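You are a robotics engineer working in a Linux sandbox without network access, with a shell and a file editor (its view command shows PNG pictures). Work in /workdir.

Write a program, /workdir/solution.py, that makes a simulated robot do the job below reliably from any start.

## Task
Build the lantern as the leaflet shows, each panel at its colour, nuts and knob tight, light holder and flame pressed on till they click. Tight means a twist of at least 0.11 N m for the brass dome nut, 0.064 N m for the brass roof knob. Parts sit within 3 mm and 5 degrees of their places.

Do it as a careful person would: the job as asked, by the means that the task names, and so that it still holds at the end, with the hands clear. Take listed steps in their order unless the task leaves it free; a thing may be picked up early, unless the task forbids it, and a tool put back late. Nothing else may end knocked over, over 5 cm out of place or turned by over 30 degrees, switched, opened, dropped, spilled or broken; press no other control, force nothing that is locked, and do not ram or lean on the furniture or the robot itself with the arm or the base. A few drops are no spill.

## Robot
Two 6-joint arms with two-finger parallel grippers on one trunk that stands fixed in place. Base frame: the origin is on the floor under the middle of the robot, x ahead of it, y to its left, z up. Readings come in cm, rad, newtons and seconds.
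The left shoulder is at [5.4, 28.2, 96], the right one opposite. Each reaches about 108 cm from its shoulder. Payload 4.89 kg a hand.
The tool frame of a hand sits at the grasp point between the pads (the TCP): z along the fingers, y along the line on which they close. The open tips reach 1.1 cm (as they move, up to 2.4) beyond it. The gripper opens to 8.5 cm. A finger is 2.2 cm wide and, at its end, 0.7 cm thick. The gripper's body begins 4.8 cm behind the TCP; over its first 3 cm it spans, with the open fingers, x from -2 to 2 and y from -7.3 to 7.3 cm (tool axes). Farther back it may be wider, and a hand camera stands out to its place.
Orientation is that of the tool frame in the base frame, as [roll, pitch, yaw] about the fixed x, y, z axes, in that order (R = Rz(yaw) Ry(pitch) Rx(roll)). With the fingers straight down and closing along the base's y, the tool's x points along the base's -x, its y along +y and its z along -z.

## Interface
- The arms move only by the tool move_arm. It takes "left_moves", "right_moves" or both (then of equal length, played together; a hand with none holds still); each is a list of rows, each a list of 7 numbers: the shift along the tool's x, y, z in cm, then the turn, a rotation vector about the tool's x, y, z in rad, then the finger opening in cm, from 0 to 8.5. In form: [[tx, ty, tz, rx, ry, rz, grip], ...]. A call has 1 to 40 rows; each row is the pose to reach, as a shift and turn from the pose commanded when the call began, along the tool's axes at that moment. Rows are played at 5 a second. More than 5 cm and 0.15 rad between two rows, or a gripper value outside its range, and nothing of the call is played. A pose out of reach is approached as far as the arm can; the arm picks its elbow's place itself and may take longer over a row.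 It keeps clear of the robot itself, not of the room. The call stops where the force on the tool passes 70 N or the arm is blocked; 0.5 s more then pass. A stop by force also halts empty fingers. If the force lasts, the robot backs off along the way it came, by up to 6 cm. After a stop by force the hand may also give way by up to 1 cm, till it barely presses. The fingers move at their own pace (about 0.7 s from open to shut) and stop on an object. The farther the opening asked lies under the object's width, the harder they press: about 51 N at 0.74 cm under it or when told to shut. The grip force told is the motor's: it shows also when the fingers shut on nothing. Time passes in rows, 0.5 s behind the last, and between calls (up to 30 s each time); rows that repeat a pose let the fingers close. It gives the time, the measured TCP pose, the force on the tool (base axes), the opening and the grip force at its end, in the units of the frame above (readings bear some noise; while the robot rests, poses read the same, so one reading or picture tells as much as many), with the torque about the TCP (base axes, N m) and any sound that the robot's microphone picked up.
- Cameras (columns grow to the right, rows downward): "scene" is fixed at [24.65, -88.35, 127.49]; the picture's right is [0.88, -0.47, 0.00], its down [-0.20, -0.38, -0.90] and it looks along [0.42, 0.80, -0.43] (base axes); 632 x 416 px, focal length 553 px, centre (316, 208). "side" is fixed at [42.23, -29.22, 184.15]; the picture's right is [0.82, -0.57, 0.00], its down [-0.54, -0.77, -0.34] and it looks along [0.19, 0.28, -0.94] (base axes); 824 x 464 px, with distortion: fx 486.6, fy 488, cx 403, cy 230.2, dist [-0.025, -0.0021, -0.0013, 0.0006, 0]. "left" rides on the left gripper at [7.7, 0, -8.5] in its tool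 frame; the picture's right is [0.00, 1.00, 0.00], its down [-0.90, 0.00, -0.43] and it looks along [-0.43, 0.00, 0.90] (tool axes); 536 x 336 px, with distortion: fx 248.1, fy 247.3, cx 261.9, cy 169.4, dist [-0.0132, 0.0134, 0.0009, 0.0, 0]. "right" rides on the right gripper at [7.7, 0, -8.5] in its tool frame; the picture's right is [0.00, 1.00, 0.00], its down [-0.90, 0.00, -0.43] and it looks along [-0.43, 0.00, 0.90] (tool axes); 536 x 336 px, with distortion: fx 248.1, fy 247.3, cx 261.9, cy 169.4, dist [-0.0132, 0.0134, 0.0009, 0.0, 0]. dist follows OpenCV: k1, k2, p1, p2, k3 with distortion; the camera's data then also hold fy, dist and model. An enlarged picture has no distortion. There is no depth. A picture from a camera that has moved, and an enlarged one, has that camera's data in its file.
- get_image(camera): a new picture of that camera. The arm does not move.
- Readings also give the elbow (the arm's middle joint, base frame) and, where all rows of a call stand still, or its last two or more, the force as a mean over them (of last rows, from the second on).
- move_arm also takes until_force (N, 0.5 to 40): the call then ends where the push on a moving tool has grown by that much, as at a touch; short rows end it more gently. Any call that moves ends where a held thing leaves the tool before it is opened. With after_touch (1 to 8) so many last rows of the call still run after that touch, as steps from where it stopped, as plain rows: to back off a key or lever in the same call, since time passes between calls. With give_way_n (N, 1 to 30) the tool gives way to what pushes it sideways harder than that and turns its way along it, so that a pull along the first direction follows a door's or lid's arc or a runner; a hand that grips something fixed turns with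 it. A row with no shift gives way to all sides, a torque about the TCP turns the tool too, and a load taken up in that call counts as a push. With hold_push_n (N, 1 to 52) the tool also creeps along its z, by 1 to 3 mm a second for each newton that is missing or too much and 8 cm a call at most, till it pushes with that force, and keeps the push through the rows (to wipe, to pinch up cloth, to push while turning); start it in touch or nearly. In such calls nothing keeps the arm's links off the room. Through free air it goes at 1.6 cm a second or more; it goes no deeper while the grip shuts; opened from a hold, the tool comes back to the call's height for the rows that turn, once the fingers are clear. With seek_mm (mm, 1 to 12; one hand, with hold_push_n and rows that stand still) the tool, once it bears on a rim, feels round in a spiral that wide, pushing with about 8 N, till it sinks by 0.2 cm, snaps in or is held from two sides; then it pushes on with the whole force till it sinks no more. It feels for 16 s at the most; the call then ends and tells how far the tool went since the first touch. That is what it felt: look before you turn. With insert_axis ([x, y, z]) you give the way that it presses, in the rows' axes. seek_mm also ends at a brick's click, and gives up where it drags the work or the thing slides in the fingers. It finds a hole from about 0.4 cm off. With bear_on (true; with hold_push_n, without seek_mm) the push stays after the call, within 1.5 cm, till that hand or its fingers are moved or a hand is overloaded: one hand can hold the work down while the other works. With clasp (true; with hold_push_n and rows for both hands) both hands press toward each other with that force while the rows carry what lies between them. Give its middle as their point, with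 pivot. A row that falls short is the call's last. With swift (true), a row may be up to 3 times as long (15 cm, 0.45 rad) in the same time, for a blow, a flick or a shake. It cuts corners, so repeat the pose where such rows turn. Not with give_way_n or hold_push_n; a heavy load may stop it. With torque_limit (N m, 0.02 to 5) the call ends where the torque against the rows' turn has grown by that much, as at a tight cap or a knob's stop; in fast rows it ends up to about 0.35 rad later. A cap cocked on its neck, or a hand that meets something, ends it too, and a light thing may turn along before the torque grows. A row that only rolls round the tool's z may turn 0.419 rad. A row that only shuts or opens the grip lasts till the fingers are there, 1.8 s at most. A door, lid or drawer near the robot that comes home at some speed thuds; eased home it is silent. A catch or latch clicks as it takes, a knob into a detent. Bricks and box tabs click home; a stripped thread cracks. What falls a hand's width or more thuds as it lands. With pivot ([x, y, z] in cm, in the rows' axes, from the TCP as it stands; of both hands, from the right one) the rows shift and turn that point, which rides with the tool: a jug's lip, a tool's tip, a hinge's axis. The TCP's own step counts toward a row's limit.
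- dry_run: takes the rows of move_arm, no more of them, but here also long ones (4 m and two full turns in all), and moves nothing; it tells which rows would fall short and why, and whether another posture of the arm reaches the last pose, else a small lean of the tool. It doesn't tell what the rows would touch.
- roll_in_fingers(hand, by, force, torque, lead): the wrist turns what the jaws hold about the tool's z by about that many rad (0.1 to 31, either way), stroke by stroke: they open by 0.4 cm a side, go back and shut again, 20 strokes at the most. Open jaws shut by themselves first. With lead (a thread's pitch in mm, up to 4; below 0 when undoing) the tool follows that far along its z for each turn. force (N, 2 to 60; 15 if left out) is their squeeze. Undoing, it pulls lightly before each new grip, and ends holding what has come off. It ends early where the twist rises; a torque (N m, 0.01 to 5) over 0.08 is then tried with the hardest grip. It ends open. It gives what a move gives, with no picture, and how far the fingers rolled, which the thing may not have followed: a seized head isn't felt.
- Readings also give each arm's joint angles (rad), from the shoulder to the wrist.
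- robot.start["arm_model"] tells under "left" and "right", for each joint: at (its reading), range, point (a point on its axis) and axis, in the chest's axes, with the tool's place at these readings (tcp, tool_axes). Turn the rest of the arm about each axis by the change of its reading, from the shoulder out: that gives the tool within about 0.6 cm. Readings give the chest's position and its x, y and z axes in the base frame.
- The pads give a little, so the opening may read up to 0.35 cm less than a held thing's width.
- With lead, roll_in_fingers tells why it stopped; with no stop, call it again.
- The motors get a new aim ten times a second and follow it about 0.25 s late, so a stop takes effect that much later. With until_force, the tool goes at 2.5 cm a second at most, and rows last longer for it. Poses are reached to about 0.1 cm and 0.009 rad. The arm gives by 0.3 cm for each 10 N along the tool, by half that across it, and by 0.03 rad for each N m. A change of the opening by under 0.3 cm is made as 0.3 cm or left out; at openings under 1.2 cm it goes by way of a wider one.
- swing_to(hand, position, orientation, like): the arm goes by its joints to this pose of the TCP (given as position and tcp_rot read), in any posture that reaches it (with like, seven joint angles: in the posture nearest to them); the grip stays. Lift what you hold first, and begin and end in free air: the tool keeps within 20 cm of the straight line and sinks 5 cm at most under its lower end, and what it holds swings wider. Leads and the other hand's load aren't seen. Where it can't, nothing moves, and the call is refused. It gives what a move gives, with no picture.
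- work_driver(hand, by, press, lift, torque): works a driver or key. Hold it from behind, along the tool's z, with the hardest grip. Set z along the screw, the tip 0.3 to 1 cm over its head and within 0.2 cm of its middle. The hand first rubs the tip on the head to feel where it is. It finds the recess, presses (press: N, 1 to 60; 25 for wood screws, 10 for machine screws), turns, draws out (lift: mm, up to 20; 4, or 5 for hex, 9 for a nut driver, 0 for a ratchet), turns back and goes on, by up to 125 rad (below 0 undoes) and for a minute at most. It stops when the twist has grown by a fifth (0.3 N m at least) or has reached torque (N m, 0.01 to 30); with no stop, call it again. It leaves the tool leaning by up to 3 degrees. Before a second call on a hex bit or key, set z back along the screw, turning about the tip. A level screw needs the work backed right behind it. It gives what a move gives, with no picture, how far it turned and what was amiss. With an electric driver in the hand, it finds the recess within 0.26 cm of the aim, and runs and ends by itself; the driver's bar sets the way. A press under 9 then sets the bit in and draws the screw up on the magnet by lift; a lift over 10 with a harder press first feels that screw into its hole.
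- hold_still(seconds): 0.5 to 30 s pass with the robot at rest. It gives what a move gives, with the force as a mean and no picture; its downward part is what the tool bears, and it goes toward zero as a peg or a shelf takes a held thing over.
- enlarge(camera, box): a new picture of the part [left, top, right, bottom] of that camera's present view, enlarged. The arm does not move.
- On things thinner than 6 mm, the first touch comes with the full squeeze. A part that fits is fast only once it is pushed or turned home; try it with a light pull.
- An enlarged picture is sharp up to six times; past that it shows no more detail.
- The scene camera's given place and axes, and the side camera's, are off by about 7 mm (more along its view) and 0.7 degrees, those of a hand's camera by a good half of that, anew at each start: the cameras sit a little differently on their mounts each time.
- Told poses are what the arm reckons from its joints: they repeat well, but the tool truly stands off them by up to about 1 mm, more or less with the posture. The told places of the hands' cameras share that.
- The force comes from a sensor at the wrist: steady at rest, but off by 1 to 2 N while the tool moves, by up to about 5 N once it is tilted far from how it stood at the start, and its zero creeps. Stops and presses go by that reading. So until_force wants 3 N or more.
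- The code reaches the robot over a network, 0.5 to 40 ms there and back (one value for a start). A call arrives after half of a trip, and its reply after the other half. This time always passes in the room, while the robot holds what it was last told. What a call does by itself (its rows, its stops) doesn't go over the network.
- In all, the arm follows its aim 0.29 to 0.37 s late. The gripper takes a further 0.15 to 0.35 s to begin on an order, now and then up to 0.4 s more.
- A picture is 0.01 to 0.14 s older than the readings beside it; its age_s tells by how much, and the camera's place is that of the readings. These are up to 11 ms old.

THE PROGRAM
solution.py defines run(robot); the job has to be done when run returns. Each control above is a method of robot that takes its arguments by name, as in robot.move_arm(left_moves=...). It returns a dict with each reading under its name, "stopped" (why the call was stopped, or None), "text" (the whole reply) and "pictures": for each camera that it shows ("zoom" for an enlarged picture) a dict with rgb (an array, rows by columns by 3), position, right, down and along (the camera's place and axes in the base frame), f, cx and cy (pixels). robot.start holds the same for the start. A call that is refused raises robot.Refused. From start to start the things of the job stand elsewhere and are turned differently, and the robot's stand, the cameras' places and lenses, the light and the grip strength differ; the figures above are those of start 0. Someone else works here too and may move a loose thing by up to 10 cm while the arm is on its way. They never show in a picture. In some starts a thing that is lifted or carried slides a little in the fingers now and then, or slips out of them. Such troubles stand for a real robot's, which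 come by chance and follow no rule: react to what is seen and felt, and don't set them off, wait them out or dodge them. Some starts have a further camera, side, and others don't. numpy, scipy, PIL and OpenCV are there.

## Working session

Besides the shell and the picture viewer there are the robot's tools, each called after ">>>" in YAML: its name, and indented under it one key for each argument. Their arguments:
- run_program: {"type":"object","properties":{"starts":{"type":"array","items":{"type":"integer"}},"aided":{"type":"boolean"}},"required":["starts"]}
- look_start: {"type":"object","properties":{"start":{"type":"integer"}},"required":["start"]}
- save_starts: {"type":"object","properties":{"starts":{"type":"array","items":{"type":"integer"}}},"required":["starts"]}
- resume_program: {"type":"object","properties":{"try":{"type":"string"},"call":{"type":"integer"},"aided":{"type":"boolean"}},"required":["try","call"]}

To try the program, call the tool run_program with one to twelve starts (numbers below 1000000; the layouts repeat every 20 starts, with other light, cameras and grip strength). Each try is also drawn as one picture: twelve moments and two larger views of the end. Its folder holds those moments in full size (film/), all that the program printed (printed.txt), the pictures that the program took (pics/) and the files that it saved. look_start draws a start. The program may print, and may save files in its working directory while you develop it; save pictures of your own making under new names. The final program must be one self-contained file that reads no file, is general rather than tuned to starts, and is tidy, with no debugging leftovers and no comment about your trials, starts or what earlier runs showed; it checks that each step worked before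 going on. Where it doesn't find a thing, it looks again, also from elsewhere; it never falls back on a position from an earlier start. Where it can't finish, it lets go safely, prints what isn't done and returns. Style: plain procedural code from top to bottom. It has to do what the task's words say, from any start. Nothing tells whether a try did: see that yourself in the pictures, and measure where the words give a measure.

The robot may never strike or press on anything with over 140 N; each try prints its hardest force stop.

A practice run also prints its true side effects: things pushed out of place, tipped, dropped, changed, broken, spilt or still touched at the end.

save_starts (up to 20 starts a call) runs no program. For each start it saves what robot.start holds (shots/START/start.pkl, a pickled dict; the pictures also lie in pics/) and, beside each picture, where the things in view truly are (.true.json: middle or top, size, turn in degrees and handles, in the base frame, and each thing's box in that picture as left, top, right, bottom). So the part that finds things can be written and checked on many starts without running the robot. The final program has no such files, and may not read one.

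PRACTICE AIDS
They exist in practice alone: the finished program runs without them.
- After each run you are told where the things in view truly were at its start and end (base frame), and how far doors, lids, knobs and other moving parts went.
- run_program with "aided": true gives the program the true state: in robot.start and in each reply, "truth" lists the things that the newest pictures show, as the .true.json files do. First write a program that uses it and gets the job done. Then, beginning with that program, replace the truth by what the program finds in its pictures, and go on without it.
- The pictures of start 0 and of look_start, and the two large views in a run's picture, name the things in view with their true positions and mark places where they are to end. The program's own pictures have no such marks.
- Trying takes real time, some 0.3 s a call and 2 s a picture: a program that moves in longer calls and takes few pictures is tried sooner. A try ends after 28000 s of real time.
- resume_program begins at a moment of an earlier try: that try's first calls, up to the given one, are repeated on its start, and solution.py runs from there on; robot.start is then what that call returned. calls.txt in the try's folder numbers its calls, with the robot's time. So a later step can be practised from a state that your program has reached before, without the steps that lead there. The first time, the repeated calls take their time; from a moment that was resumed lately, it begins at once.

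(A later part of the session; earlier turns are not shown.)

```bash
cd /workdir && cat src/vision.py src/parts.py
```

```text
# ---------------------------------------------------------------- pictures and outline fitting

def as_view(camera, picture):
    axes = np.array([picture['right'], picture['down'], picture['along']], float).T
    told = frame(picture['position'], Rotation.from_matrix(axes).as_matrix())
    return {'camera': camera, 'told': told, 'f': picture['f'], 'centre': vec(picture['cx'], picture['cy']) - 0.5,
            'rgb': np.asarray(picture['rgb'], np.float32)}


def look(hand, target=None, radius=None, past_load=True):
    """A picture from a hand's camera: all of its view, or enlarged to show this radius round the target."""
    lens = S['lens', hand]
    height, width = lens['rgb'].shape[:2]
    window = [0, 0, width, height]
    if target is not None:
        q = apply(inv(tcp(hand) @ S['mount', hand] @ S['fix', hand]), target)
        half = np.clip(radius * lens['f'] / max(q[2], 1.0), height / 12, height / 2) * vec(width / height, 1)
        middle = np.clip(to_pixels(lens, q), half, (width, height) - half)
        window = [int(round(c)) for c in (*(middle - half), *(middle + half))]
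    view = as_view(hand, S['robot'].enlarge(camera=hand, box=window)['pictures']['zoom'])
    view['tool'] = view['told'] @ inv(S['mount', hand])
    hiding = finger_shapes(opening(hand))
    if past_load and S['held', hand]:
        kind, H = S['held', hand]
        hiding += [apply(H, piece) for piece in pieces_of(kind)]
    view['fingers'] = [apply(inv(eye(view)) @ view['tool'], piece) for piece in hiding]
    return view


def eye(view):
    """True pose of the camera that took this view."""
    return view['told'] @ S['fix', view['camera']]


def to_pixels(view, q):
    return q[..., :2] / np.maximum(q[..., 2:], 0.5) * view['f'] + view['centre']


def project(view, p):
    return to_pixels(view, apply(inv(eye(view)), p))


def on_level(view, uv, z):
    """Where the rays through these pixels meet the level plane at height z."""
    E = eye(view)
    xy = (np.asarray(uv, float) - view['centre']) / view['f']
    ray = np.concatenate([xy, np.ones_like(xy[..., :1])], -1) @ E[:3, :3].T
    return E[:3, 3] + ray * ((z - E[2, 3]) / np.minimum(ray[..., 2:], -1e-3))


HUES = {'wood': (44, 14, 0.11), 'orange': (65, 5, 0.3), 'brass': (75, 11, 0.22), 'yellow': (76, 12, 0.15),
        'green': (115, 28, 0.1), 'pink': (-5, 18, 0.1), 'blue': (-155, 35, 0.08)}     # hue, its spread, least strength


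def ramp(x, low, high):
    return np.clip((x - low) / (high - low), 0, 1)


def tints(view):
    """Log brightness and two log colour ratios of each pixel."""
    r, g, b = cv2.split(np.log(cv2.GaussianBlur(view['rgb'], (0, 0), 0.8) + 10))
    return cv2.merge([(r + g + b) / 3, r - g, g - b])


def likeness(view, surface):
    """Two pictures: one in which this kind of surface is higher than its surroundings, and where the colour suits it."""
    if surface not in view:
        light, u, v = cv2.split(tints(view) - S['grey', view['camera']])
        colour = np.hypot(u, v)
        if surface in ('white', 'black'):
            view[surface] = light * (1.2 if surface == 'white' else -2.0), ramp(colour, 0.3, 0.15)
        else:
            hue, width, faint = HUES[surface]
            off = np.abs(wrap(np.degrees(np.arctan2(v, u)) - hue, 360))
            bright = ramp(light + (2 * u + v) / 3, -0.4, -0.05) if surface == 'orange' else 1.0
            suits = ramp(colour, faint, 2 * faint) * ramp(off, width + min(width, 7), width) * bright
            strip = ramp(light, -0.85, -1.15) * ramp(colour, 0.3, 0.15) * (surface in SIDES)
            view[surface] = np.maximum(suits, strip), suits
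    return view[surface]


def channel(view, surface):
    """A picture in which the edges of this kind of surface show as steps."""
    if 'edges' not in view:
        r, g, b = cv2.split(cv2.GaussianBlur(view['rgb'], (0, 0), 0.8))
        light = 0.5 * np.log((r + g + b) / 3 + 12)
        warm, gold = (r - b) / (r + b + 16), (g - b) / (g + b + 16)
        view['edges'] = {'black': -light, 'hole': -light, 'wood': warm, 'brass': gold, 'orange': gold,
                         'any': cv2.merge([light, warm, gold])}
    return view['edges'].get(surface, view['edges']['any'])


def sample(image, uv):
    uv = np.asarray(uv, np.float32)
    return cv2.remap(image, uv[..., 0], uv[..., 1], cv2.INTER_LINEAR, borderMode=cv2.BORDER_REPLICATE)


def hull(uv):
    return cv2.convexHull(uv.astype(np.float32), returnPoints=False)[:, 0]


def inside(polygon, uv, margin):
    edge = np.roll(polygon, -1, 0) - polygon
    normal = np.c_[edge[:, 1], -edge[:, 0]] / (np.linalg.norm(edge, axis=1)[:, None] + 1e-9)
    return (uv @ normal.T - (polygon * normal).sum(1)).max(1) < margin


def outline(view, pieces, covers, T, spacing=4.0):
    """Points, in the part's frame, along the visible outline of convex pieces, with their outward picture normals."""
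    def polygon(vertices):
        uv = to_pixels(view, apply(T, vertices))
        order = hull(uv)
        return vertices[order], uv[order], apply(T, vertices[order])[:, 2]

    shapes = [polygon(p) for p in pieces]
    masks = [polygon(p)[1] for p in covers]
    height, width = view['rgb'].shape[:2]
    points, normals = [np.zeros((0, 3))], [np.zeros((0, 2))]
    for i, (P, uv, depth) in enumerate(shapes):
        edge = np.roll(uv, -1, 0) - uv
        length = np.linalg.norm(edge, axis=1) + 1e-9
        end = np.cumsum(length)
        s = np.arange(spacing / 2, end[-1], max(spacing, end[-1] / 300))
        k = np.searchsorted(end, s)
        t = (1 - (end[k] - s) / length[k])[:, None]
        j = (k + 1) % len(P)
        at = uv[k] + t * edge[k]
        t = t * depth[k, None] / (t * depth[k, None] + (1 - t) * depth[j, None])
        keep = (at > 4).all(1) & (at < (width - 5, height - 5)).all(1)
        for other in masks + [shape[1] for n, shape in enumerate(shapes) if n != i]:
            keep &= ~inside(other, at, 2.0)
        points.append((P[k] + t * (P[j] - P[k]))[keep])
        normals.append((np.c_[edge[k, 1], -edge[k, 0]] / length[k, None])[keep])
    return np.concatenate(points), np.concatenate(normals)


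def edge_profiles(view, name, uv, normals, reach):
    """Strength of the step from inside to outside, at each offset along each normal."""
    stride = max(1.0, reach / 14)
    t = np.arange(-np.ceil(reach / stride) - 2, np.ceil(reach / stride) + 3) * stride
    line = uv[:, None] + normals[:, None] * t[None, :, None]
    side = 1.3 * normals[:, None, ::-1] * (1, -1)
    value = sum(sample(channel(view, name), line + k * side) for k in (-1, 0, 1)) / 3
    step = (value[:, :-4] + 2 * value[:, 1:-3] - 2 * value[:, 3:-1] - value[:, 4:]) / 3
    return t[2:-2], np.linalg.norm(step, axis=2) if step.ndim == 3 else step


def edge_offsets(view, name, uv, normals, reach):
    t, step = edge_profiles(view, name, uv, normals, reach)
    k = np.argmax((np.maximum(step, 0) ** 0.7 * np.exp(-(t / reach) ** 2))[:, 1:-1], 1) + 1
    rows = np.arange(len(k))
    for _ in range(2):
        k = np.clip(k + np.argmax([step[rows, k + d] for d in (-1, 0, 1)], 0) - 1, 1, len(t) - 2)
    a, b, c = (step[rows, k + d] for d in (-1, 0, 1))
    peak = (b >= a) & (b >= c)
    return t[k] + np.clip((a - c) / (2 * np.minimum(a - 2 * b + c, -1e-6)), -0.5, 0.5) * (t[1] - t[0]), b * peak


def fit(model, place, spread, views, reaches=(0.4, 0.25, 0.15, 0.08, 0.05), x=None):
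    """Fits parameters x, so that the model at place(x, view), in camera axes, lies on the edges in the views.

    spread is how far each parameter is expected from zero. Returns x and the share of the outline that lies on an edge.
    """
    spread = np.asarray(spread, float)
    x = np.zeros(len(spread)) if x is None else np.array(x, float)
    share = 0.0
    for reach in reaches:
        J, miss, weight, tolerance = [], [], [], []
        for view in views:
            T = place(x, view)
            nudged = [place(x + 1e-4 * e, view) for e in np.eye(len(x))]
            hands = [apply(inv(T), cover) for cover in view.get('fingers', [])]
            for name, pieces, covers in model:
                P, N = outline(view, pieces, covers + hands, T)
                if len(P) < 3:
                    continue
                q = apply(T, P)
                uv = to_pixels(view, q)
                scale = view['f'] / np.median(q[:, 2])
                offset, strength = edge_offsets(view, name, uv, N, max(3.0, reach * scale))
                J.append(np.stack([((to_pixels(view, apply(M, P)) - uv) * N).sum(1) / 1e-4 for M in nudged], 1) / scale)
                miss.append(offset / scale)
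                weight.append(np.clip((strength - 0.02) / 0.08, 0, 1))
                tolerance.append(np.full(len(P), max(0.025, 1.2 / scale)))
        if not J:
            return x, 0.0
        J, miss, weight, tolerance = map(np.concatenate, (J, miss, weight, tolerance))
        dx = np.zeros(len(x))
        for width in np.geomspace(reach, reach / 5, 6):
            w = weight / (1 + ((miss - J @ dx) / np.maximum(width, tolerance / 2)) ** 2) ** 2 / (2 * tolerance) ** 2
            dx = np.linalg.solve(J.T @ (J * w[:, None]) + np.diag(spread ** -2.0), J.T @ (w * miss) - x / spread ** 2)
        x = x + dx
        share = float(np.mean((np.abs(miss - J @ dx) < tolerance) * np.minimum(1, 3 * weight)))
    return x, share


# ---------------------------------------------------------------- the parts
# A model is a list of (surface, convex pieces, pieces that hide them); z runs up from the part's foot.

TABLE, TRAY = 74.0, 74.6                                    # about where things stand
BASE_FLOOR, ROD_TOP, POST_HEIGHT, PANEL_HEIGHT = 1.8, 15.7, 12.0, 11.9
POST_TOP = BASE_FLOOR + POST_HEIGHT
FRAME_TOP = POST_TOP + 1.0
ROOF_FOOT = FRAME_TOP - 0.74
CORNERS = [vec(5, 5, 0), vec(5, -5, 0), vec(-5, 5, 0), vec(-5, -5, 0)]
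SIDES = {'blue': 0.0, 'pink': QUARTER, 'yellow': np.pi, 'green': -QUARTER}      # where each colour's tab faces
RODS = [lathe([(0.3, BASE_FLOOR), (0.3, ROD_TOP)], c, 8) for c in CORNERS]


def turned(piece, a):
    return piece @ rz(a).T


def standing(turns=1, span=2 * np.pi):
    return [frame(R=rz(a)) for a in np.arange(turns) * span / turns]


def part_models():
    tab = np.r_[box((6.22, 7.03), 2.0, (2.25, 2.25)), box((7.03, 7.03), 2.0, (1.5, 1.5))]
    top = (POST_HEIGHT, POST_HEIGHT)
    notches = [box((0.5, 1.3), 0.3, top), box(0.3, (-1.3, -0.5), top)]
    models = {
        'base': [('wood', [box(7, 7, (0.4, 2.22))], RODS)] + [(c, [turned(tab, a)], RODS) for c, a in SIDES.items()],
        'holder': [('brass', [lathe([(2.26, 1.3)])], []), ('hole', [lathe([(0.47, 0.3)], sides=16)], [])],
        'light': [('white', [lathe([(1.9, 0), (1.9, 2.3), (1.82, 2.38)])], [])],
        'flame': [('orange', [lathe([(0.62, 0), (0.62, 0.85), (0.65, 1.25), (0.4, 2.0), (0.05, 2.6)], sides=16)], [])],
        'rod': [('steel', [lathe([(0.26, -1.2), (0.26, -0.06), (0.205, 0)], sides=24)], [lathe([(0.4, -1.5), (0.4, -1.0)], sides=8)])],
        'post': [('wood', [box(1.1, 1.1, (0, POST_HEIGHT))], notches),
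                 ('hole', [lathe([(0.32, POST_HEIGHT)], sides=16), box((0.59, 1.1), 0.21, top),
                           box(0.21, (-1.1, -0.59), top)], [box((1, 1.3), 0.4, top), box(0.4, (-1.3, -1), top)])],
        'top': [('wood', [box(7, 7, (0, 1))], [])],
        'frame': [('wood', [turned(box((3.19, 7), (-7, 3.19), (0, 1)), a) for a in SIDES.values()], []),
                  ('hole', [lathe([(0.35, 1)], c, 16) for c in CORNERS], [])],
        'nut': [('brass', [lathe([(0.876, 0), (0.876, 1.15), (0.75, 1.52), (0.4, 1.72), (0.05, 1.8)], sides=24)], [])],
        'roof': [('black', [np.r_[box(3.69, 3.69, (0.74, 0.98)), box(1.18, 1.18, (2.75, 2.75))],
                            box(1.18, 1.18, (2.75, 3.96))], [])],
        'knob': [('brass', [lathe([(0.76, 0), (0.76, 1.06)], sides=24),
                            lathe([(0.7, 1.15), (1.1, 1.5), (1.1, 2.4), (0.9, 2.7), (0.55, 2.85)], sides=24)], [])]}
    models.update({colour: [(colour, [box(0.15, 4.3, (0, PANEL_HEIGHT))], [])] for colour in SIDES})
    return models


MODELS = part_models()
UNSEEN = {'holder': [lathe([(2.25, 0), (2.25, 1.38)])], 'roof': [box(3.1, 3.1, (0, 0.74)), lathe([(0.28, 3.96), (0.28, 4.85)], sides=8)],
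          'light': [lathe([(0.25, 2.38), (0.25, 3.05)], sides=8)]}      # pieces whose outline is of no use


def pieces_of(kind):
    return [piece for _, pieces, _ in MODELS[kind] for piece in pieces] + UNSEEN.get(kind, [])


def corners_of(kind):
    return np.concatenate(pieces_of(kind))


def middle(kind, T):
    points = corners_of(kind)
    return apply(T, (points.min(0) + points.max(0)) / 2)


def size_of(kind):
    return norm(np.ptp(corners_of(kind), axis=0)) / 2


def lying(kind, tilts=(0.0,), turns=16, span=2 * np.pi, spin=0.0):
    """Poses of a part on its side, its head raised by each of the tilts."""
    tipped = [rot([0, QUARTER - tilt, 0]) @ rot([spin, 0, 0]) for tilt in tilts]
    return [T @ frame(-(corners_of(kind) @ R.T)[:, 2].min() * UP, R) for R in tipped for T in standing(turns, span)]


# How parts are laid out, how else they may lie after a fall, and how they may lean on something.
STANDING = {'base': standing(36), 'top': standing(12, QUARTER), 'frame': standing(12, QUARTER), 'post': standing(6, QUARTER),
            'roof': standing(9, QUARTER), **{kind: standing() for kind in ('holder', 'light', 'flame', 'nut', 'knob')},
            **{colour: [frame(R=rz(QUARTER)) @ T for T in standing(24, np.pi)] for colour in SIDES}}
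LYING = {'flame': lying('flame', [-0.1]), 'nut': lying('nut', turns=12), 'knob': lying('knob', [0.19])}
FALLEN = {'light': lying('light', (0, -1.22), 12), 'post': lying('post', [0], 20, np.pi), 'roof': lying('roof', [-0.75], 24),
          **{colour: lying(colour, [0], 20, np.pi) for colour in SIDES}}
PROPPED = {'post': lying('post', (0.25, 0.5, 0.8, 1.1, 1.35), 32),
           **{colour: [T for spin in (0, QUARTER) for T in lying(colour, (0.3, 0.6, 0.9, 1.25), 30, spin=spin)] for colour in SIDES}}
GRAIN = {'base': 0.35, 'top': 0.3, 'frame': 0.25, 'roof': 0.3, 'holder': 0.2, 'light': 0.2, 'post': 0.2, 'nut': 0.12,
         'knob': 0.12, 'flame': 0.12, **dict.fromkeys(SIDES, 0.3)}      # the detail at which each part is searched for
```

```bash
cd /workdir && cat src/detect.py
```

```text
# ---------------------------------------------------------------- finding parts in a picture

def paint(shape, polygons):
    mask = np.zeros(shape, np.uint8)
    for uv in polygons:
        cv2.fillConvexPoly(mask, np.round(uv[hull(uv)] * 8).astype(np.int32), 1, shift=3)
    return mask


def seen(view, points):
    """Pixels of these points, and which of them are in the picture and not behind a finger."""
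    if 'open' not in view:
        view['open'] = 1 - paint(view['rgb'].shape[:2], [to_pixels(view, piece) for piece in view['fingers']])
        view['open'][[0, -1]] = view['open'][:, [0, -1]] = 0
    uv = project(view, points)
    return uv, sample(view['open'], np.clip(uv, -9, 9999))


def ground(centre, half, grain, z):
    """A level grid of points; columns run along x and rows along y."""
    n = int(half / grain)
    x, y = np.meshgrid(*[c + grain * np.arange(-n, n + 1) for c in centre[:2]])
    return np.dstack([x, y, np.full_like(x, z)])


def table_grey(views):
    """The tints of the bare table, which is the lighter of the common greys in front of the robot."""
    values = []
    for view in views:
        uv, valid = seen(view, ground((72, view['told'][1, 3]), 16, 0.5, TABLE))
        values.append(sample(tints(view), uv)[valid > 0])
    values = np.concatenate(values)
    tint = np.zeros(2)
    for spread in (0.2, 0.1, 0.06):
        greys = values[np.linalg.norm(values[:, 1:] - tint, axis=1) < spread]
        tint = np.median(greys[:, 1:], 0)
    return np.float32([np.percentile(greys[:, 0], 75), *tint])


def silhouette_scores(view, kind, poses, half):
    """How well the part's silhouette in each of these poses suits the view, for shifts of up to half."""
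    grain, lens, centre = GRAIN[kind], eye(view)[:3, 3], middle(kind, poses[0])
    z, n = centre[2], int(half / grain)
    nothing = np.zeros((len(poses), 2 * n + 1, 2 * n + 1), np.float32)

    def flat(piece, T):
        ray = apply(T, piece) - lens
        return (lens[:2] + ray[:, :2] * (z - lens[2]) / np.minimum(ray[:, 2:], -1.0) - centre[:2]) / grain

    extent = np.concatenate([flat(corners_of(kind), T) for T in poses])
    if np.abs(extent).max() > 150:
        return nothing
    low = np.floor(extent.min(0)) - 6
    width, height = (np.ceil(extent.max(0)) + 7 - low).astype(int)
    x, y = np.meshgrid(centre[0] + grain * (low[0] + np.arange(-n, width + n)), centre[1] + grain * (low[1] + np.arange(-n, height + n)))
    uv, valid = seen(view, np.dstack([x, y, np.full_like(x, z)]))
    valid = valid.astype(np.float32)
    layers = []
    for surface, pieces, _ in MODELS[kind]:
        if surface != 'hole':
            value, suits = (sample(image, uv) for image in likeness(view, surface))
            layers.append((pieces, [valid, valid * value, valid * value ** 2, valid * suits]))
    if layers[0][1][3].sum() * grain ** 2 < 0.15 * size_of(kind) ** 2:
        return nothing

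    def means(planes, mask):
        count, *sums = (cv2.matchTemplate(plane, mask.astype(np.float32), cv2.TM_CCORR) for plane in planes)
        return count / max(mask.sum(), 1), *(total / np.maximum(count, 1) for total in sums)

    def score(T, pieces, planes):
        body = paint((height, width), [flat(piece, T) - low for piece in pieces])
        ring = cv2.dilate(body, cv2.getStructuringElement(cv2.MORPH_ELLIPSE, (9, 9))) - body
        (in_view, a, a2, suits), (ring_in_view, b, b2) = means(planes, body), means(planes[:3], ring)
        scatter = np.sqrt(np.maximum(2 * (a2 + b2) - (a + b) ** 2, 0) + 0.3 ** 2)
        return (a - b) / scatter * ramp(suits, 0.1, 0.7) * ramp(np.minimum(in_view, ring_in_view), 0.3, 0.85)

    return np.array([np.mean([score(T, *layer) for layer in layers], 0) for T in poses], np.float32)


def match(views, kind, rests, p, half):
    """Tries the part in each of these rests, with its middle within half of over p. Returns the best (score, pose) pairs."""
    poses = [frame(p - middle(kind, T) * (1, 1, 0)) @ T for T in rests]
    scores = np.mean([silhouette_scores(view, kind, poses, half) for view in views], 0)
    best, which, n = scores.max(0), scores.argmax(0), len(scores[0]) // 2
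    peaks = np.argwhere((best == cv2.dilate(best, np.ones((7, 7), np.uint8))) & (best > 0.25))
    found = [(float(best[i, j]), frame(GRAIN[kind] * vec(j - n, i - n, 0)) @ poses[which[i, j]]) for i, j in peaks]
    return sorted(found, key=lambda f: -f[0])


def detect(view, kind, rests, centre, radius):
    """Where, within radius of centre and on its level, the view seems to show this part; the likeliest first."""
    cell = 8.0 if GRAIN[kind] < 0.25 else 12.0
    cells = ground(centre, radius + cell / 2, cell, centre[2])
    found = [f for c in cells[seen(view, cells)[1] > 0] for f in match([view], kind, rests, c, cell / 2 + 0.5)]
    kept = []
    for score, T in sorted(found, key=lambda f: -f[0]):
        if all(norm(middle(kind, T) - middle(kind, other)) > 10 * GRAIN[kind] for _, other in kept):
            kept.append((score, T))
    return kept


def measure(kind, guess, views, spread, reaches=(0.4, 0.25, 0.15, 0.08, 0.05)):
    """Refines a part's pose; spread gives the expected shifts and turns about its middle. Returns (share, pose)."""
    pivot = frame(middle(kind, guess))
    rest = inv(pivot) @ guess
    model = [(surface, pieces, covers + S['built'] * (kind == 'base')) for surface, pieces, covers in MODELS[kind]]
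    x, share = fit(model, lambda x, view: inv(eye(view)) @ shifted(pivot, x) @ rest, spread, views, reaches)
    return share, shifted(pivot, x) @ rest


def by_notches(T, views):
    """A post's pose, turned by quarters so that its grooves are where its top shows notches."""
    patch, notch = box(0.1, 0.08, (POST_HEIGHT, POST_HEIGHT)), np.zeros(4)
    for view in views:
        spots = np.array([turned(patch + (1.05 if k % 2 else 0.85, 0, 0), k * QUARTER / 2) for k in range(8)])
        shade = sample(tints(view), project(view, apply(T, spots))).mean(1)
        notch += np.minimum(0.5, np.linalg.norm(shade[::2] - np.median(shade[1::2], 0), axis=1))
    return T @ frame(R=rz(QUARTER * np.argmax(notch + np.roll(notch, 1))))


def by_strip(colour, T, views):
    """A panel's pose, turned over as need be so that its black strip is at the foot of its x face."""
    def evidence(P):
        steps = []
        for view in views:
            uv, valid = seen(view, apply(P, [[(0.15, y, z) for y in (-2, -1, 0, 1, 2)] for z in (0.6, 1.9)]))
            light, coloured = sample(tints(view), uv)[..., 0], sample(likeness(view, colour)[1], uv)[1] * valid.min(0) > 0.5
            if unit(eye(view)[:3, 3] - P[:3, 3]) @ P[:3, 0] > 0.12 and coloured.sum() > 2:
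                steps.append(np.median((light[1] - light[0])[coloured]))
        return max(steps, default=0.4) + 0.02 * (P[2, 2] + P[:3, 0] @ T[:3, 0])

    centre = frame(PANEL_HEIGHT / 2 * UP)
    return max((T @ centre @ frame(R=np.diag((a, a * b, b))) @ inv(centre) for a in (1, -1) for b in (1, -1)), key=evidence)


def agreement(kind, T, views):
    """How well the part's silhouette at T is filled with its colour, and free of it around."""
    return float(np.mean([max(0.0, silhouette_scores(view, kind, [T], GRAIN[kind] * 1.1).max()) for view in views]))


def room(view, centre, half, own=None):
    """A function that gives, for points near centre, the distance to anything in the view that is not bare top."""
    grain = half / 80
    grid = ground(centre, half, grain, centre[2])
    uv, valid = seen(view, grid)
    light, u, v = cv2.split(sample(tints(view) - S['grey', view['camera']], uv))
    taken = (np.hypot(u, v) > 0.17) | (light > 0.3) | (valid == 0)
    if own is not None:
        mine = paint(view['open'].shape, [project(view, apply(own[1], piece)) for piece in pieces_of(own[0])])
        taken &= cv2.dilate(sample(mine, uv), np.ones((5, 5), np.uint8)) == 0
    taken = cv2.morphologyEx(taken.astype(np.uint8), cv2.MORPH_OPEN, np.ones((2, 2), np.uint8))
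    taken |= paint(taken.shape, [(piece - grid[0, 0])[:, :2] / grain for piece in S['things'].values()])      # some are too grey to show
    distance = cv2.distanceTransform(1 - taken, cv2.DIST_L2, 5) - cv2.distanceTransform(taken, cv2.DIST_L2, 5)
    return lambda points: grain * sample(distance, (points[None, :, :2] - grid[0, 0, :2]) / grain)[0]
```

```bash
cd /workdir && cat src/core.py && cat src/handle.py
```

```text
"""Builds the printed lantern. Lengths are in cm, angles in rad, poses are 4 x 4 matrices in the base frame."""
import cv2
import numpy as np
from scipy.spatial.transform import Rotation

QUARTER = np.pi / 2
UP = np.array([0.0, 0.0, 1.0])
S = {}                                  # the robot, its latest readings and what has been found so far


class Trouble(Exception):
    """A step went wrong; it may be tried again."""


# ---------------------------------------------------------------- geometry

def vec(*a):
    return np.array(a, float)


def norm(v):
    return float(np.linalg.norm(v))


def unit(v):
    return np.asarray(v, float) / norm(v)


def wrap(a, period=2 * np.pi):
    return (a + period / 2) % period - period / 2


def rot(v):
    return cv2.Rodrigues(np.array(v, float))[0]


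def rotvec(R):
    return Rotation.from_matrix(R).as_rotvec()


def rz(a):
    return rot([0, 0, a])


def frame(p=(0, 0, 0), R=np.eye(3)):
    T = np.eye(4)
    T[:3, :3], T[:3, 3] = R, p
    return T


def inv(T):
    return frame(-T[:3, :3].T @ T[:3, 3], T[:3, :3].T)


def apply(T, p):
    return np.asarray(p, float) @ T[:3, :3].T + T[:3, 3]


def bearing(v):
    return float(np.arctan2(v[1], v[0]))


def level(a):
    return vec(np.cos(a), np.sin(a), 0)


def flatten(T):
    return frame(T[:3, 3], rz(bearing(T[:3, 0])))


def raised(T, dz):
    return frame(T[:3, 3] + dz * UP, T[:3, :3])


def shifted(T, x):
    """T moved by x[:3] and turned by x[3:6] about its own origin, in the axes that T is given in."""
    return frame(T[:3, 3] + x[:3], rot(x[3:6]) @ T[:3, :3])


def down(p, yaw=0.0, lean=0.0):
    """Tool pose with the fingers down and the camera facing along yaw; lean tips the fingers that way."""
    return frame(p, rz(yaw) @ np.diag([-1.0, 1.0, -1.0]) @ rot([0, -lean, 0]))


def box(x, y, z):
    """Corners of a box; each side is a range or a half-width."""
    sides = [s if np.ndim(s) else (-s, s) for s in (x, y, z)]
    return np.array([[a, b, c] for a in sides[0] for b in sides[1] for c in sides[2]], float)


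def lathe(profile, at=(0, 0), sides=32):
    """Vertices of a round body from its (radius, height) pairs."""
    a = np.arange(sides) * 2 * np.pi / sides
    return np.concatenate([np.c_[at[0] + r * np.cos(a), at[1] + r * np.sin(a), np.full(sides, z)] for r, z in profile])


# ---------------------------------------------------------------- getting about

HAND = [((-1.9, -4.5, -4.0), (1.9, 4.5, -1.3)), ((-2.0, -7.3, -10.0), (2.0, 7.3, -4.0)), ((-5.4, -3.0, -11.7), (0, 3.0, -8.0)),
        ((0, -2.0, -11.3), (9.5, 2.0, -8.0)), ((-3.8, -3.8, -16.0), (3.8, 3.8, -10.0)),
        ((-5.0, -5.0, -30.0), (5.0, 5.0, -16.0))]                                           # boxes in tool axes


def at_height(T, z):
    return raised(T, z - T[2, 3])


def within_reach(hand, T):
    """T with the fingers tipped away from the shoulder as far as it takes to get there."""
    axis = np.cross(level(bearing(T[:3, 3] - S['shoulder', hand])), UP)
    tipped = [shifted(T, np.r_[0, 0, 0, a * axis]) for a in np.arange(0, 0.8, 0.05)]
    return next((M for M in tipped if posture(hand, M)[0] > 0.6), T)


def skyline():
    return TABLE + max(piece[:, 2].max() for piece in RODS + S['built'])


def safe_height(hand, T):
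    """The TCP height at which the hand, turned like T, and its load pass over everything."""
    hang = 2.4
    if S['held', hand]:
        kind, H = S['held', hand]
        hang = max(hang, T[2, 3] - apply(T @ H, corners_of(kind))[:, 2].min())
    return skyline() + 1.3 + hang


def above(hand, T):
    return within_reach(hand, at_height(T, max(T[2, 3], safe_height(hand, T))))


def rise(hand):
    top = above(hand, S['aim', hand])
    if top[2, 3] > S['aim', hand][2, 3] + 0.2:
        go(hand, top)


def travel(hand, T, grip=None):
    """Up, across and down to T."""
    rise(hand)
    top = above(hand, T)
    go(hand, top, grip=grip)
    if top[2, 3] > T[2, 3] + 0.01:
        go(hand, T)


def park(hand):
    travel(hand, down((52, 38 if hand == 'left' else -48, 108)))


def lower(hand, distance, limit=4.0, step=0.3):
    """Goes straight down until something is felt. Returns how much of the distance is left."""
    goal = S['aim', hand][2, 3] - distance
    while S['aim', hand][2, 3] > goal + 0.01:
        start = S['aim', hand]
        n = int(np.ceil((start[2, 3] - goal) / step))
        if play(hand, [at_height(start, z) for z in np.linspace(start[2, 3], goal, n + 1)[1:41]], until_force=limit)['stopped']:
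            break
    return tcp(hand)[2, 3] - goal


def settle(hand, T, tolerance=0.04):
    """Works off what the hand, or the foot of its load, is left beside where the pose T would have it."""
    point = S['held', hand][1][:3, 3] if S['held', hand] else np.zeros(3)
    for _ in range(5):
        miss = (apply(T, point) - apply(tcp(hand), point)) * (1, 1, 0)
        if norm(miss) < tolerance:
            break
        there = frame(miss) @ S['aim', hand]
        play(hand, [raised(there, 0.2), there])


def ease(hand):
    """Lifts the hand until it no longer presses."""
    for _ in range(4):
        if force(hand)[2] > 2.5:
            play(hand, [raised(S['aim', hand], 0.03 * force(hand)[2])] * 2)
    S['aim', hand] = frame(tcp(hand)[:3, 3], S['aim', hand][:3, :3])


def set_fingers(hand, width):
    S['grip', hand] = width
    play(hand, [S['aim', hand]] * 3)


def let_go(hand, spare=1.2):
    part_with(hand)
    set_fingers(hand, min(8.5, opening(hand) + spare))


def tall_things():
    """Points on what the hand's body has to stay clear of."""
    points = [np.array([S['leaflet'] + (z / 2, y, z) for y in range(-22, 23, 2) for z in range(0, 28, 2)])]
    for piece in RODS + S['built']:
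        grid = np.meshgrid(*[np.linspace(low, high, int((high - low) / 2) + 2) for low, high in zip(piece.min(0), piece.max(0))])
        points.append(apply(S['base'], np.stack(grid, -1).reshape(-1, 3)))
    return np.concatenate(points + S['roof'])


def hand_room(G, points):
    q = apply(inv(G), points)
    return min(np.linalg.norm(np.maximum(0, np.maximum(low - q, q - high)), axis=1).min() for low, high in HAND)


# ---------------------------------------------------------------- looking for things

# Expected errors of a pose, and how far the edges are sought in each round when it is only roughly known.
FIRM, LOOSE, ASKEW = (0.3, 0.3, 0.15, 0.01, 0.01, 0.03), (0.6, 0.6, 0.5, 0.06, 0.06, 0.25), (0.6, 0.6, 0.5, 0.3, 0.3, 0.3)
COARSE = (0.8, 0.6, 0.4, 0.25, 0.15, 0.08, 0.05)
LOOK_ALIKES = ('flame', 'nut', 'knob')


def size_of(kind):
    return norm(np.ptp(corners_of(kind), axis=0)) / 2


def look_twice(hand, over, sights, yaw=0.0):
    """Close views of the (point, radius) sights from above this place, at two turns of the wrist that end at yaw."""
    poses = [down(over, a) for a in (yaw - np.sign(wrap(yaw - 0.3)) * QUARTER, yaw)]
    views = []
    for T in poses:
        travel(hand, above(hand, T))
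        views += [look(hand, point, radius) for point, radius in sights]
    return views


def lookouts(hand, kind):
    """Tool poses from which a hand's camera surveys the table, beginning where this part is laid out."""
    if kind == 'base':
        return [down(p) for p in ((62, -14, 110), (72, -20, 104), (58, -30, 112), (62, 0, 108))]
    if kind == 'space':
        places = [(-12, 6, 106), (-16, 20, 108)] if hand == 'left' else [(-14, -30, 106), (-10, -48, 106), (-14, 4, 106)]
    elif hand == 'left':
        places = [(-13, 32, 110), (-20, 22, 110), (-4, 34, 104), (-18, 44, 108), (-12, 6, 106)]
    else:
        places = [(-8, -27, 104), (-17, -36, 106), (2, -32, 100), (-14, -6, 106), (-14, 20, 104)][::-1 if kind == 'post' else 1]
    return [within_reach(hand, down(S['leaflet'] * (1, 1, 0) + p - (14.5, 0, 0))) for p in places]


def is_loose(kind, T):
    """False for what belongs to the lantern already, and for the drawings on the leaflet behind it."""
    if kind == 'base':
        return True
    p = middle(kind, T)
    on_leaflet = p[0] > S['leaflet'][0] - 1.5 and abs(p[1] - S['leaflet'][1]) < 24
    return not on_leaflet and np.abs(apply(inv(S['base']), p)[:2]).max() > 7.5


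def examine(hand, kind, guess):
    """Measures a part from close by. Returns its pose and the views, or None if it is not there."""
    p = middle(kind, guess)
    views = look_twice(hand, p, [(p, size_of(kind) + 2.2)])
    floor = p * (1, 1, 0) + apply(guess, corners_of(kind))[:, 2].min() * UP
    found = []
    for other in LOOK_ALIKES if kind in LOOK_ALIKES else (kind,):
        for upright in (True, False):
            rests = [T for T in rests_at(other, floor) if (T[2, 2] > 0.5) == upright]
            matches = match(views[-1], other, rests, 1.8) if rests else []
            if matches:
                share, T = measure(other, max(matches, key=lambda m: m[0])[1], views, LOOSE if upright else ASKEW, COARSE)
                found.append((share + agreement(other, T, views), share, other, T))
    quality, share, other, T = max(found, key=lambda f: f[0], default=(0, 0, None, None))
    if other != kind or share < 0.3 or quality < 0.95:
        return None
    return by_notches(T, views) if kind == 'post' else T, views


def survey(hand, T):
    """A wide view from this lookout. Notes where the roof lies, as the hand has to keep clear of it."""
    travel(hand, T, grip=None if S['held', hand] else 8.5)
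    view = look(hand)
    S.setdefault(('grey', hand), table_grey([view]))
    if hand == 'right' and 'leaflet' in S:
        roofs = [P for score, P in detect(view, 'roof', T[:3, 3] + (8, 0, 0), 30) if score > 0.6 and is_loose('roof', P)]
        S['roof'] = [apply(P, corners_of('roof')) for P in roofs[:1]] or S['roof']
    return view


def spot(hand, kind, glances=99):
    """Yields likely places of a loose part within the hand's reach, looking from one place after another."""
    for least in (0.45, 0.32):
        tried = []
        for T in lookouts(hand, kind):
            found = [P for score, P in detect(survey(hand, T), kind, T[:3, 3] + (8, 0, 0), 30) if score > least and is_loose(kind, P)
                     and (kind == 'base' or any(reachable(hand, G) for G, _ in ways_to_grip(kind, P)))
                     and all(norm(middle(kind, P) - p) > 1.2 for p in tried)][:3]
            tried += [middle(kind, P) for P in found]
            yield from found
            glances -= 1
            if not glances:
                return


def search(hand, kind, glances=99):
    return next(filter(None, (examine(hand, kind, guess) for guess in spot(hand, kind, glances))), None)


def locate(hand, kind):
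    found = search(hand, kind)
    if not found:
        raise Trouble('the %s is not to be found' % kind)
    return found


def calibrate(hand, kind):
    """Finds how the hand's camera really sits, from views of one part all round. Returns that part's pose."""
    for guess in spot(hand, kind):
        target = middle(kind, guess)
        ahead = bearing(target - S['shoulder', hand])
        views = []
        for yaw, lean in ((1.5, 0), (1.2, 0.4), (0, 0.45), (-1.2, 0.4), (-1.5, 0), (0, 0)):
            T = down(target, ahead + yaw, lean)
            T[:3, 3] -= T[:3, 2] * (safe_height(hand, T) + 0.5 - target[2]) / np.cos(lean)
            travel(hand, within_reach(hand, T))
            views.append(look(hand, target, size_of(kind) + 0.5))
        floor = guess[2, 3] * UP + target * (1, 1, 0)
        matches = match(views[-1], kind, [T for T in rests_at(kind, floor) if T[2, 2] > 0.5], 2.0)
        start = max(matches, key=lambda m: m[0], default=(0, guess))[1]
        x, share = fit(MODELS[kind], lambda x, view: inv(view['told'] @ shifted(np.eye(4), x)) @ shifted(start, np.r_[x[6:9], 0, 0, x[9]]),
                       [0.4] * 3 + [0.01] * 3 + [1.0, 1.0, 0.3, 0.15], views, (1.4, 1.2, 1.0, 0.8, 0.6, 0.4, 0.25, 0.15, 0.1, 0.06))
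        if share > 0.5:
            S['fix', hand] = shifted(np.eye(4), x)
            return shifted(start, np.r_[x[6:9], 0, 0, x[9]])
    raise Trouble('the %s is not to be found' % kind)


# ---------------------------------------------------------------- taking things

# Where a standing part is gripped: its width there, and the height of the fingertips over its foot.
GRIPS = {'holder': (4.5, 0.3), 'light': (3.8, 1.2), 'flame': (1.28, 0.3), 'post': (2.2, 9.0), 'frame': (3.81, -0.2),
         'nut': (1.75, 0.3), 'roof': (2.36, 2.9), 'knob': (2.2, 1.3), **dict.fromkeys(SIDES, (0.3, 9.2))}
# A part on its side: how far from its foot it is gripped, and the tilt from which it rights itself when it is stood up.
SIDE_GRIPS = {'flame': (0.8, 0.2), 'nut': (1.1, 0.25), 'knob': (1.7, 0.05)}
MOST_LEAN = 1.05                        # beyond this the hand's body would touch the table


def tips_at(p, yaw, lean, width):
    """The tool pose that puts the middle of the fingertips at p."""
    return down(p, yaw, lean) @ frame((0, 0, -tip_reach(width)))


def ways_to_grip(kind, T):
    """Tool poses in which the fingers can close on a part at rest, each with a cost."""
    width, height = GRIPS[kind]
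    if T[2, 2] < 0.5:
        along, slack = SIDE_GRIPS[kind]                     # leaning over its head to stand it up, or upright to move it
        lean, yaw = np.arccos(T[2, 2]) - MOST_LEAN - slack, bearing(-T[:3, 2])
        floor = apply(T, corners_of(kind))[:, 2].min()
        p = apply(T, along * UP) * (1, 1, 0) + (floor + 0.12) * UP
        ways = [(tips_at(p + 1.1 * np.sin(lean) * UP, yaw + a, lean, width), abs(a) * 3) for a in (0, 0.1, -0.1)]
        return ways + [(tips_at(p, yaw + a + b, 0, width), 0.5 + abs(a)) for a in (0, 0.2, -0.2, 0.4, -0.4) for b in (0, np.pi)]
    if kind in SIDES:                                       # by the side edge, which leaves the top to the other hand
        return [(facing_robot(T) @ tips_at((0, -2.0, 6.2), QUARTER, lean, width), abs(lean - 1.05)) for lean in (1.05, 0.95, 1.15)]
    if kind == 'frame':
        ways = [tips_at(5.1 * level(a) + height * UP, a + b, 0, width) for a in SIDES.values() for b in (QUARTER, -QUARTER)]
    else:
        ways = [tips_at(height * UP, a, 0, width) for a in (SIDES.values() if kind in ('post', 'roof') else np.arange(24) * np.pi / 12)]
    return [(T @ G, 0.05 * abs(bearing(-(T @ G)[:3, 0]))) for G in ways]


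def facing_robot(T):
    """A panel's pose with x out of its printed face, which looks at the robot while the panel is in its rack."""
    return T if T[0, 0] < 0 else T @ frame(R=rz(np.pi))


def choose_grip(hand, kind, T, views, goals):
    """The grip with the most room for the fingers and the hand. Returns its tool pose and the opening to come with."""
    width, tall = GRIPS[kind][0], tall_things()
    ways = [(G, cost) for G, cost in ways_to_grip(kind, T) if reachable(hand, G, raised(G, 3)) and hand_room(G, tall) > 0.6
            and (not goals or any(reachable(hand, goal @ inv(T) @ G) for goal in goals))]
    if not ways:
        raise Trouble('the %s lies where the hand cannot take it' % kind)
    if kind in ('post', *SIDES):
        return min(ways, key=lambda way: way[1])[0], width + 1.6
    tips = apply(ways[0][0], (0, 0, 2.3))
    rooms = [room(view, middle(kind, T) * (1, 1, 0) + (tips[2] + 0.3) * UP, size_of(kind) + 3, (kind, T)) for view in views]
    options = []
    for G, cost in ways:
        for spare in (1.4, 0.7):
            prints = apply(G, [(x, side * (width + spare + y) / 2, 2.3) for x in (-1.1, -0.4, 0.4, 1.1) for y in (0, 1.4) for side in (1, -1)])
            clear = np.mean([min(0.7, distance(prints).min()) for distance in rooms])
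            options.append((clear + 0.4 * spare - cost, G, width + spare))
    return max(options, key=lambda option: option[0])[1:]


def close_on(hand, kind, T, G):
    """Shuts the fingers on the part at T. The hand is near G, and the pads draw the part in line with them."""
    set_fingers(hand, GRIPS[kind][0] - 0.14 if kind == 'light' else 0.0)          # the tea light's shell is thin
    if abs(opening(hand) - GRIPS[kind][0]) > 0.25:
        raise Trouble('the fingers did not close on the %s' % kind)
    miss = inv(tcp(hand)) @ G
    S['held', hand] = kind, frame(miss[:3, 3] * (1, 0, 1), rot(rotvec(miss[:3, :3]) * (0, 1, 0))) @ inv(G) @ T


def take(hand, kind, T, views, goals=()):
    """Grips a part that was just measured, so that the hand can bring it to one of the goals, and lifts it a little."""
    if T[2, 2] > (0.9995 if kind == 'frame' else 0.9):
        T = frame(middle(kind, T) - middle(kind, flatten(T))) @ flatten(T)
    G, width = choose_grip(hand, kind, T, views, goals)
    rest = 0.8 + apply(T, corners_of(kind))[:, 2].max() - apply(G, (1.1, 0, 2.4))[2]
    travel(hand, raised(G, rest), grip=width)
    sight = [look(hand, apply(G, (0, 0, 2)), min(size_of(kind), 5) + 1)]
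    share, now = measure(kind, T, sight, FIRM)
    if share < 0.4 or norm(now[:3, 3] - T[:3, 3]) > 0.4:
        raise Trouble('the %s is no longer where it was seen' % kind)
    now = measure(kind, now, views + sight * 2, FIRM, (0.2, 0.15, 0.08, 0.05))[1]
    T, G = (frame(middle(kind, now) - middle(kind, T)) @ M for M in (T, G))
    settle(hand, raised(G, rest), 0.06)
    deeper = 0.35 if T[2, 2] < 0.5 else 0.0                 # a part on its side is gripped just over the top it lies on
    if lower(hand, S['aim', hand][2, 3] - G[2, 3] + deeper, 3.0, 0.2 if deeper else 0.35) > deeper + 0.3:
        raise Trouble('something is in the way of the fingers at the %s' % kind)
    if deeper:
        go(hand, raised(S['aim', hand], 0.08))
    close_on(hand, kind, T, G)
    if kind == 'post':
        S['pins'].append(apply(T, box(0.4, 0.4, (0, 0))))
    if kind == 'roof':
        S['roof'] = []
    go(hand, raised(S['aim', hand], 3))


def check_hold(hand):
    """Measures how the load sits in the fingers now."""
    kind, H = S['held', hand]
    if opening(hand) < GRIPS[kind][0] - 0.25:
        raise Trouble('the %s slipped out of the fingers' % part_with(hand))
    view = look(hand, middle(kind, tcp(hand) @ H), size_of(kind) + 0.6, past_load=False)
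    pivot = frame((0, 0, 1.2))

    def slid(x):
        return shifted(pivot, x) @ inv(pivot) @ H

    def place(x, view):
        return inv(eye(view)) @ view['tool'] @ slid(x)

    x, share = fit(MODELS[kind], place, (0.06, 0.04, 0.04, 0.005, 0.02, 0.02), [view], (0.2, 0.15, 0.08, 0.05))
    if share < 0.7:
        tries = [fit(MODELS[kind], place, (0.3, 0.04, 0.5, 0.005, 0.15, 0.02), [view], (0.6, 0.4, 0.25, 0.15, 0.08, 0.05), (0, 0, z, 0, a, 0))
                 for z in (0, 0.6) for a in (0, 0.12, -0.12)]
        x, share = max(tries + [(x, share + 0.15)], key=lambda t: t[1])
    if share < 0.3:
        raise Trouble('the %s does not sit in the fingers as it should' % kind)
    S['held', hand] = kind, slid(x)
    return slid(x)


def free_place(hand, kind, turns):
    """A tool pose, with one of these orientations, that puts the load on a bare piece of top in the right hand's reach."""
    H, tall = S['held', hand][1], tall_things()
    for need in (4.0, 2.5):
        for lookout in lookouts(hand, 'space'):
            centre = lookout[:3, 3] * (1, 1, 0) + (0, 0, TRAY)
            distance = room(survey(hand, lookout), centre, 24)
            spots = ground(centre, 16, 1.0, TRAY).reshape(-1, 3)
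            spots = spots[distance(spots) > need]
            options = []
            for R in turns if len(spots) else ():
                load = apply(frame(R=R) @ H, corners_of(kind))
                G = frame(-middle(kind, frame(R=R) @ H) * (1, 1, 0) - load[:, 2].min() * UP, R)
                behind = -R[:3, 2] * (1, 1, 0)
                under = [distance(spots + d * behind) - r for d, r in ((4, 3.0), (14, 3.2)) if norm(behind) > 0.5]
                clear = np.min([distance(spots) - need, np.full(len(spots), 2.0)] + under, 0)
                options += [(c - 0.03 * norm(p - centre), frame(p) @ G, p) for p, c in zip(spots, clear) if c > 0]
            for _, G, p in sorted(options, key=lambda option: -option[0])[:600]:
                if reachable(hand, G, raised(G, 12), spare=1.0) and reachable('right', down(p + 11 * UP), spare=2.5) and \
                        min(hand_room(G, tall) - 1.5, np.linalg.norm((tall - p)[:, :2], axis=1).min() - 5) > 0:
                    return G
    raise Trouble('there is no free place to put the %s' % kind)


def set_down(hand):
    """Puts the load on a free place: upright if the grip allows, else with its head to the robot. Returns its pose."""
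    kind, H = S['held', hand][0], check_hold(hand)
    lean = np.arccos(np.clip(-H[2, 2], -1, 1))
    if lean < 0.3:
        turns = [down((0, 0, 0), a)[:3, :3] for a in (0, QUARTER, -QUARTER)]
    elif lean < MOST_LEAN + SIDE_GRIPS[kind][1] + 0.12 and H[0, 2] > 0:
        turns = [down((0, 0, 0), np.pi + a, -min(lean, MOST_LEAN))[:3, :3] for a in np.r_[0.5:1.6:0.2, -0.5:-1.6:-0.2]]
    else:
        turns = [down((0, 0, 0), a, np.sign(H[0, 2]) * (lean - QUARTER) * (lean < 1.4))[:3, :3]
                 for a in ((0, 0.5, -0.5) if H[0, 2] > 0 else (2.0, -2.0))]
    G = free_place(hand, kind, turns)
    travel(hand, raised(G, 1.5))
    H = check_hold(hand)
    if lower(hand, 2.8, 3.0, 0.2) < 0.1:
        raise Trouble('there is nothing under the %s' % kind)
    place = tcp(hand) @ H
    let_go(hand)
    go(hand, raised(S['aim', hand] @ frame((0, 0, -3.5)), 0.5))
    return place


def fetch(kind, goals=()):
    """Gets a part into the right hand, upright. Posts beyond its reach are brought by the left hand."""
    found = None
    if S['last'] is not None and not S['held', 'right'] and not S['held', 'left'] and reachable('right', down(S['last'][:3, 3] + 12 * UP)):
        found = examine('right', kind, S['last'])
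    for _ in range(6):
        if S['held', 'right'] and S['held', 'right'][1][2, 2] < -0.9:
            return
        if S['held', 'right']:
            found = examine('right', kind, set_down('right'))
        found = found or search('right', kind, 1 if kind == 'post' else 99)
        if kind == 'post' and not found:
            park('right')
            if not S['held', 'left']:
                take('left', kind, *locate('left', kind))
            place = set_down('left')
            park('left')
            found = examine('right', kind, place) or search('right', kind)
        if not found:
            raise Trouble('the %s is not to be found' % kind)
        take('right', kind, *found, goals if found[0][2, 2] > 0.5 else ())
    raise Trouble('the %s will not stand up' % kind)


def hand_over(colour, goal):
    """The left hand takes a panel from its rack and gives it to the right hand."""
    if S['held', 'right']:
        return
    meeting = frame(S['leaflet'] * (1, 1, 0) + (-26, 14, skyline() + 1.5), rz(np.pi))
    travel('right', down(meeting[:3, 3] + (0, -24, 16)))
    if not S['held', 'left']:
        T, views = locate('left', colour)
        take('left', colour, facing_robot(T), views)
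    travel('left', meeting @ inv(S['held', 'left'][1]))
    grips = [tips_at(GRIPS[colour][1] * UP, a, 0, 0.3) for a in (-QUARTER, QUARTER)]
    grip = next(G for G in grips if abs(posture('right', goal @ G)[2]) < 2.4)
    T = tcp('left') @ S['held', 'left'][1]
    views = []
    for G in (down(apply(T, (1, 0, PANEL_HEIGHT + 5))), raised(T @ grip, 4.5)):
        go('right', G, grip=2.4)
        views.append(look('right', middle(colour, T) + 2 * UP, 7))
    share, T = measure(colour, T, views, LOOSE, COARSE)
    if share < 0.5:
        raise Trouble('the %s panel is not in the left hand as it should be' % colour)
    go('right', raised(T @ grip, 3.5))
    if lower('right', 3.5) > 0.3:
        raise Trouble('something is in the way of the fingers at the %s panel' % colour)
    close_on('right', colour, T, T @ grip)
    let_go('left', 2.0)
    go('left', S['aim', 'left'] @ frame((0, 0, -6)), frame((0, 14, 0)) @ S['aim', 'left'] @ frame((0, 0, -6)))
```

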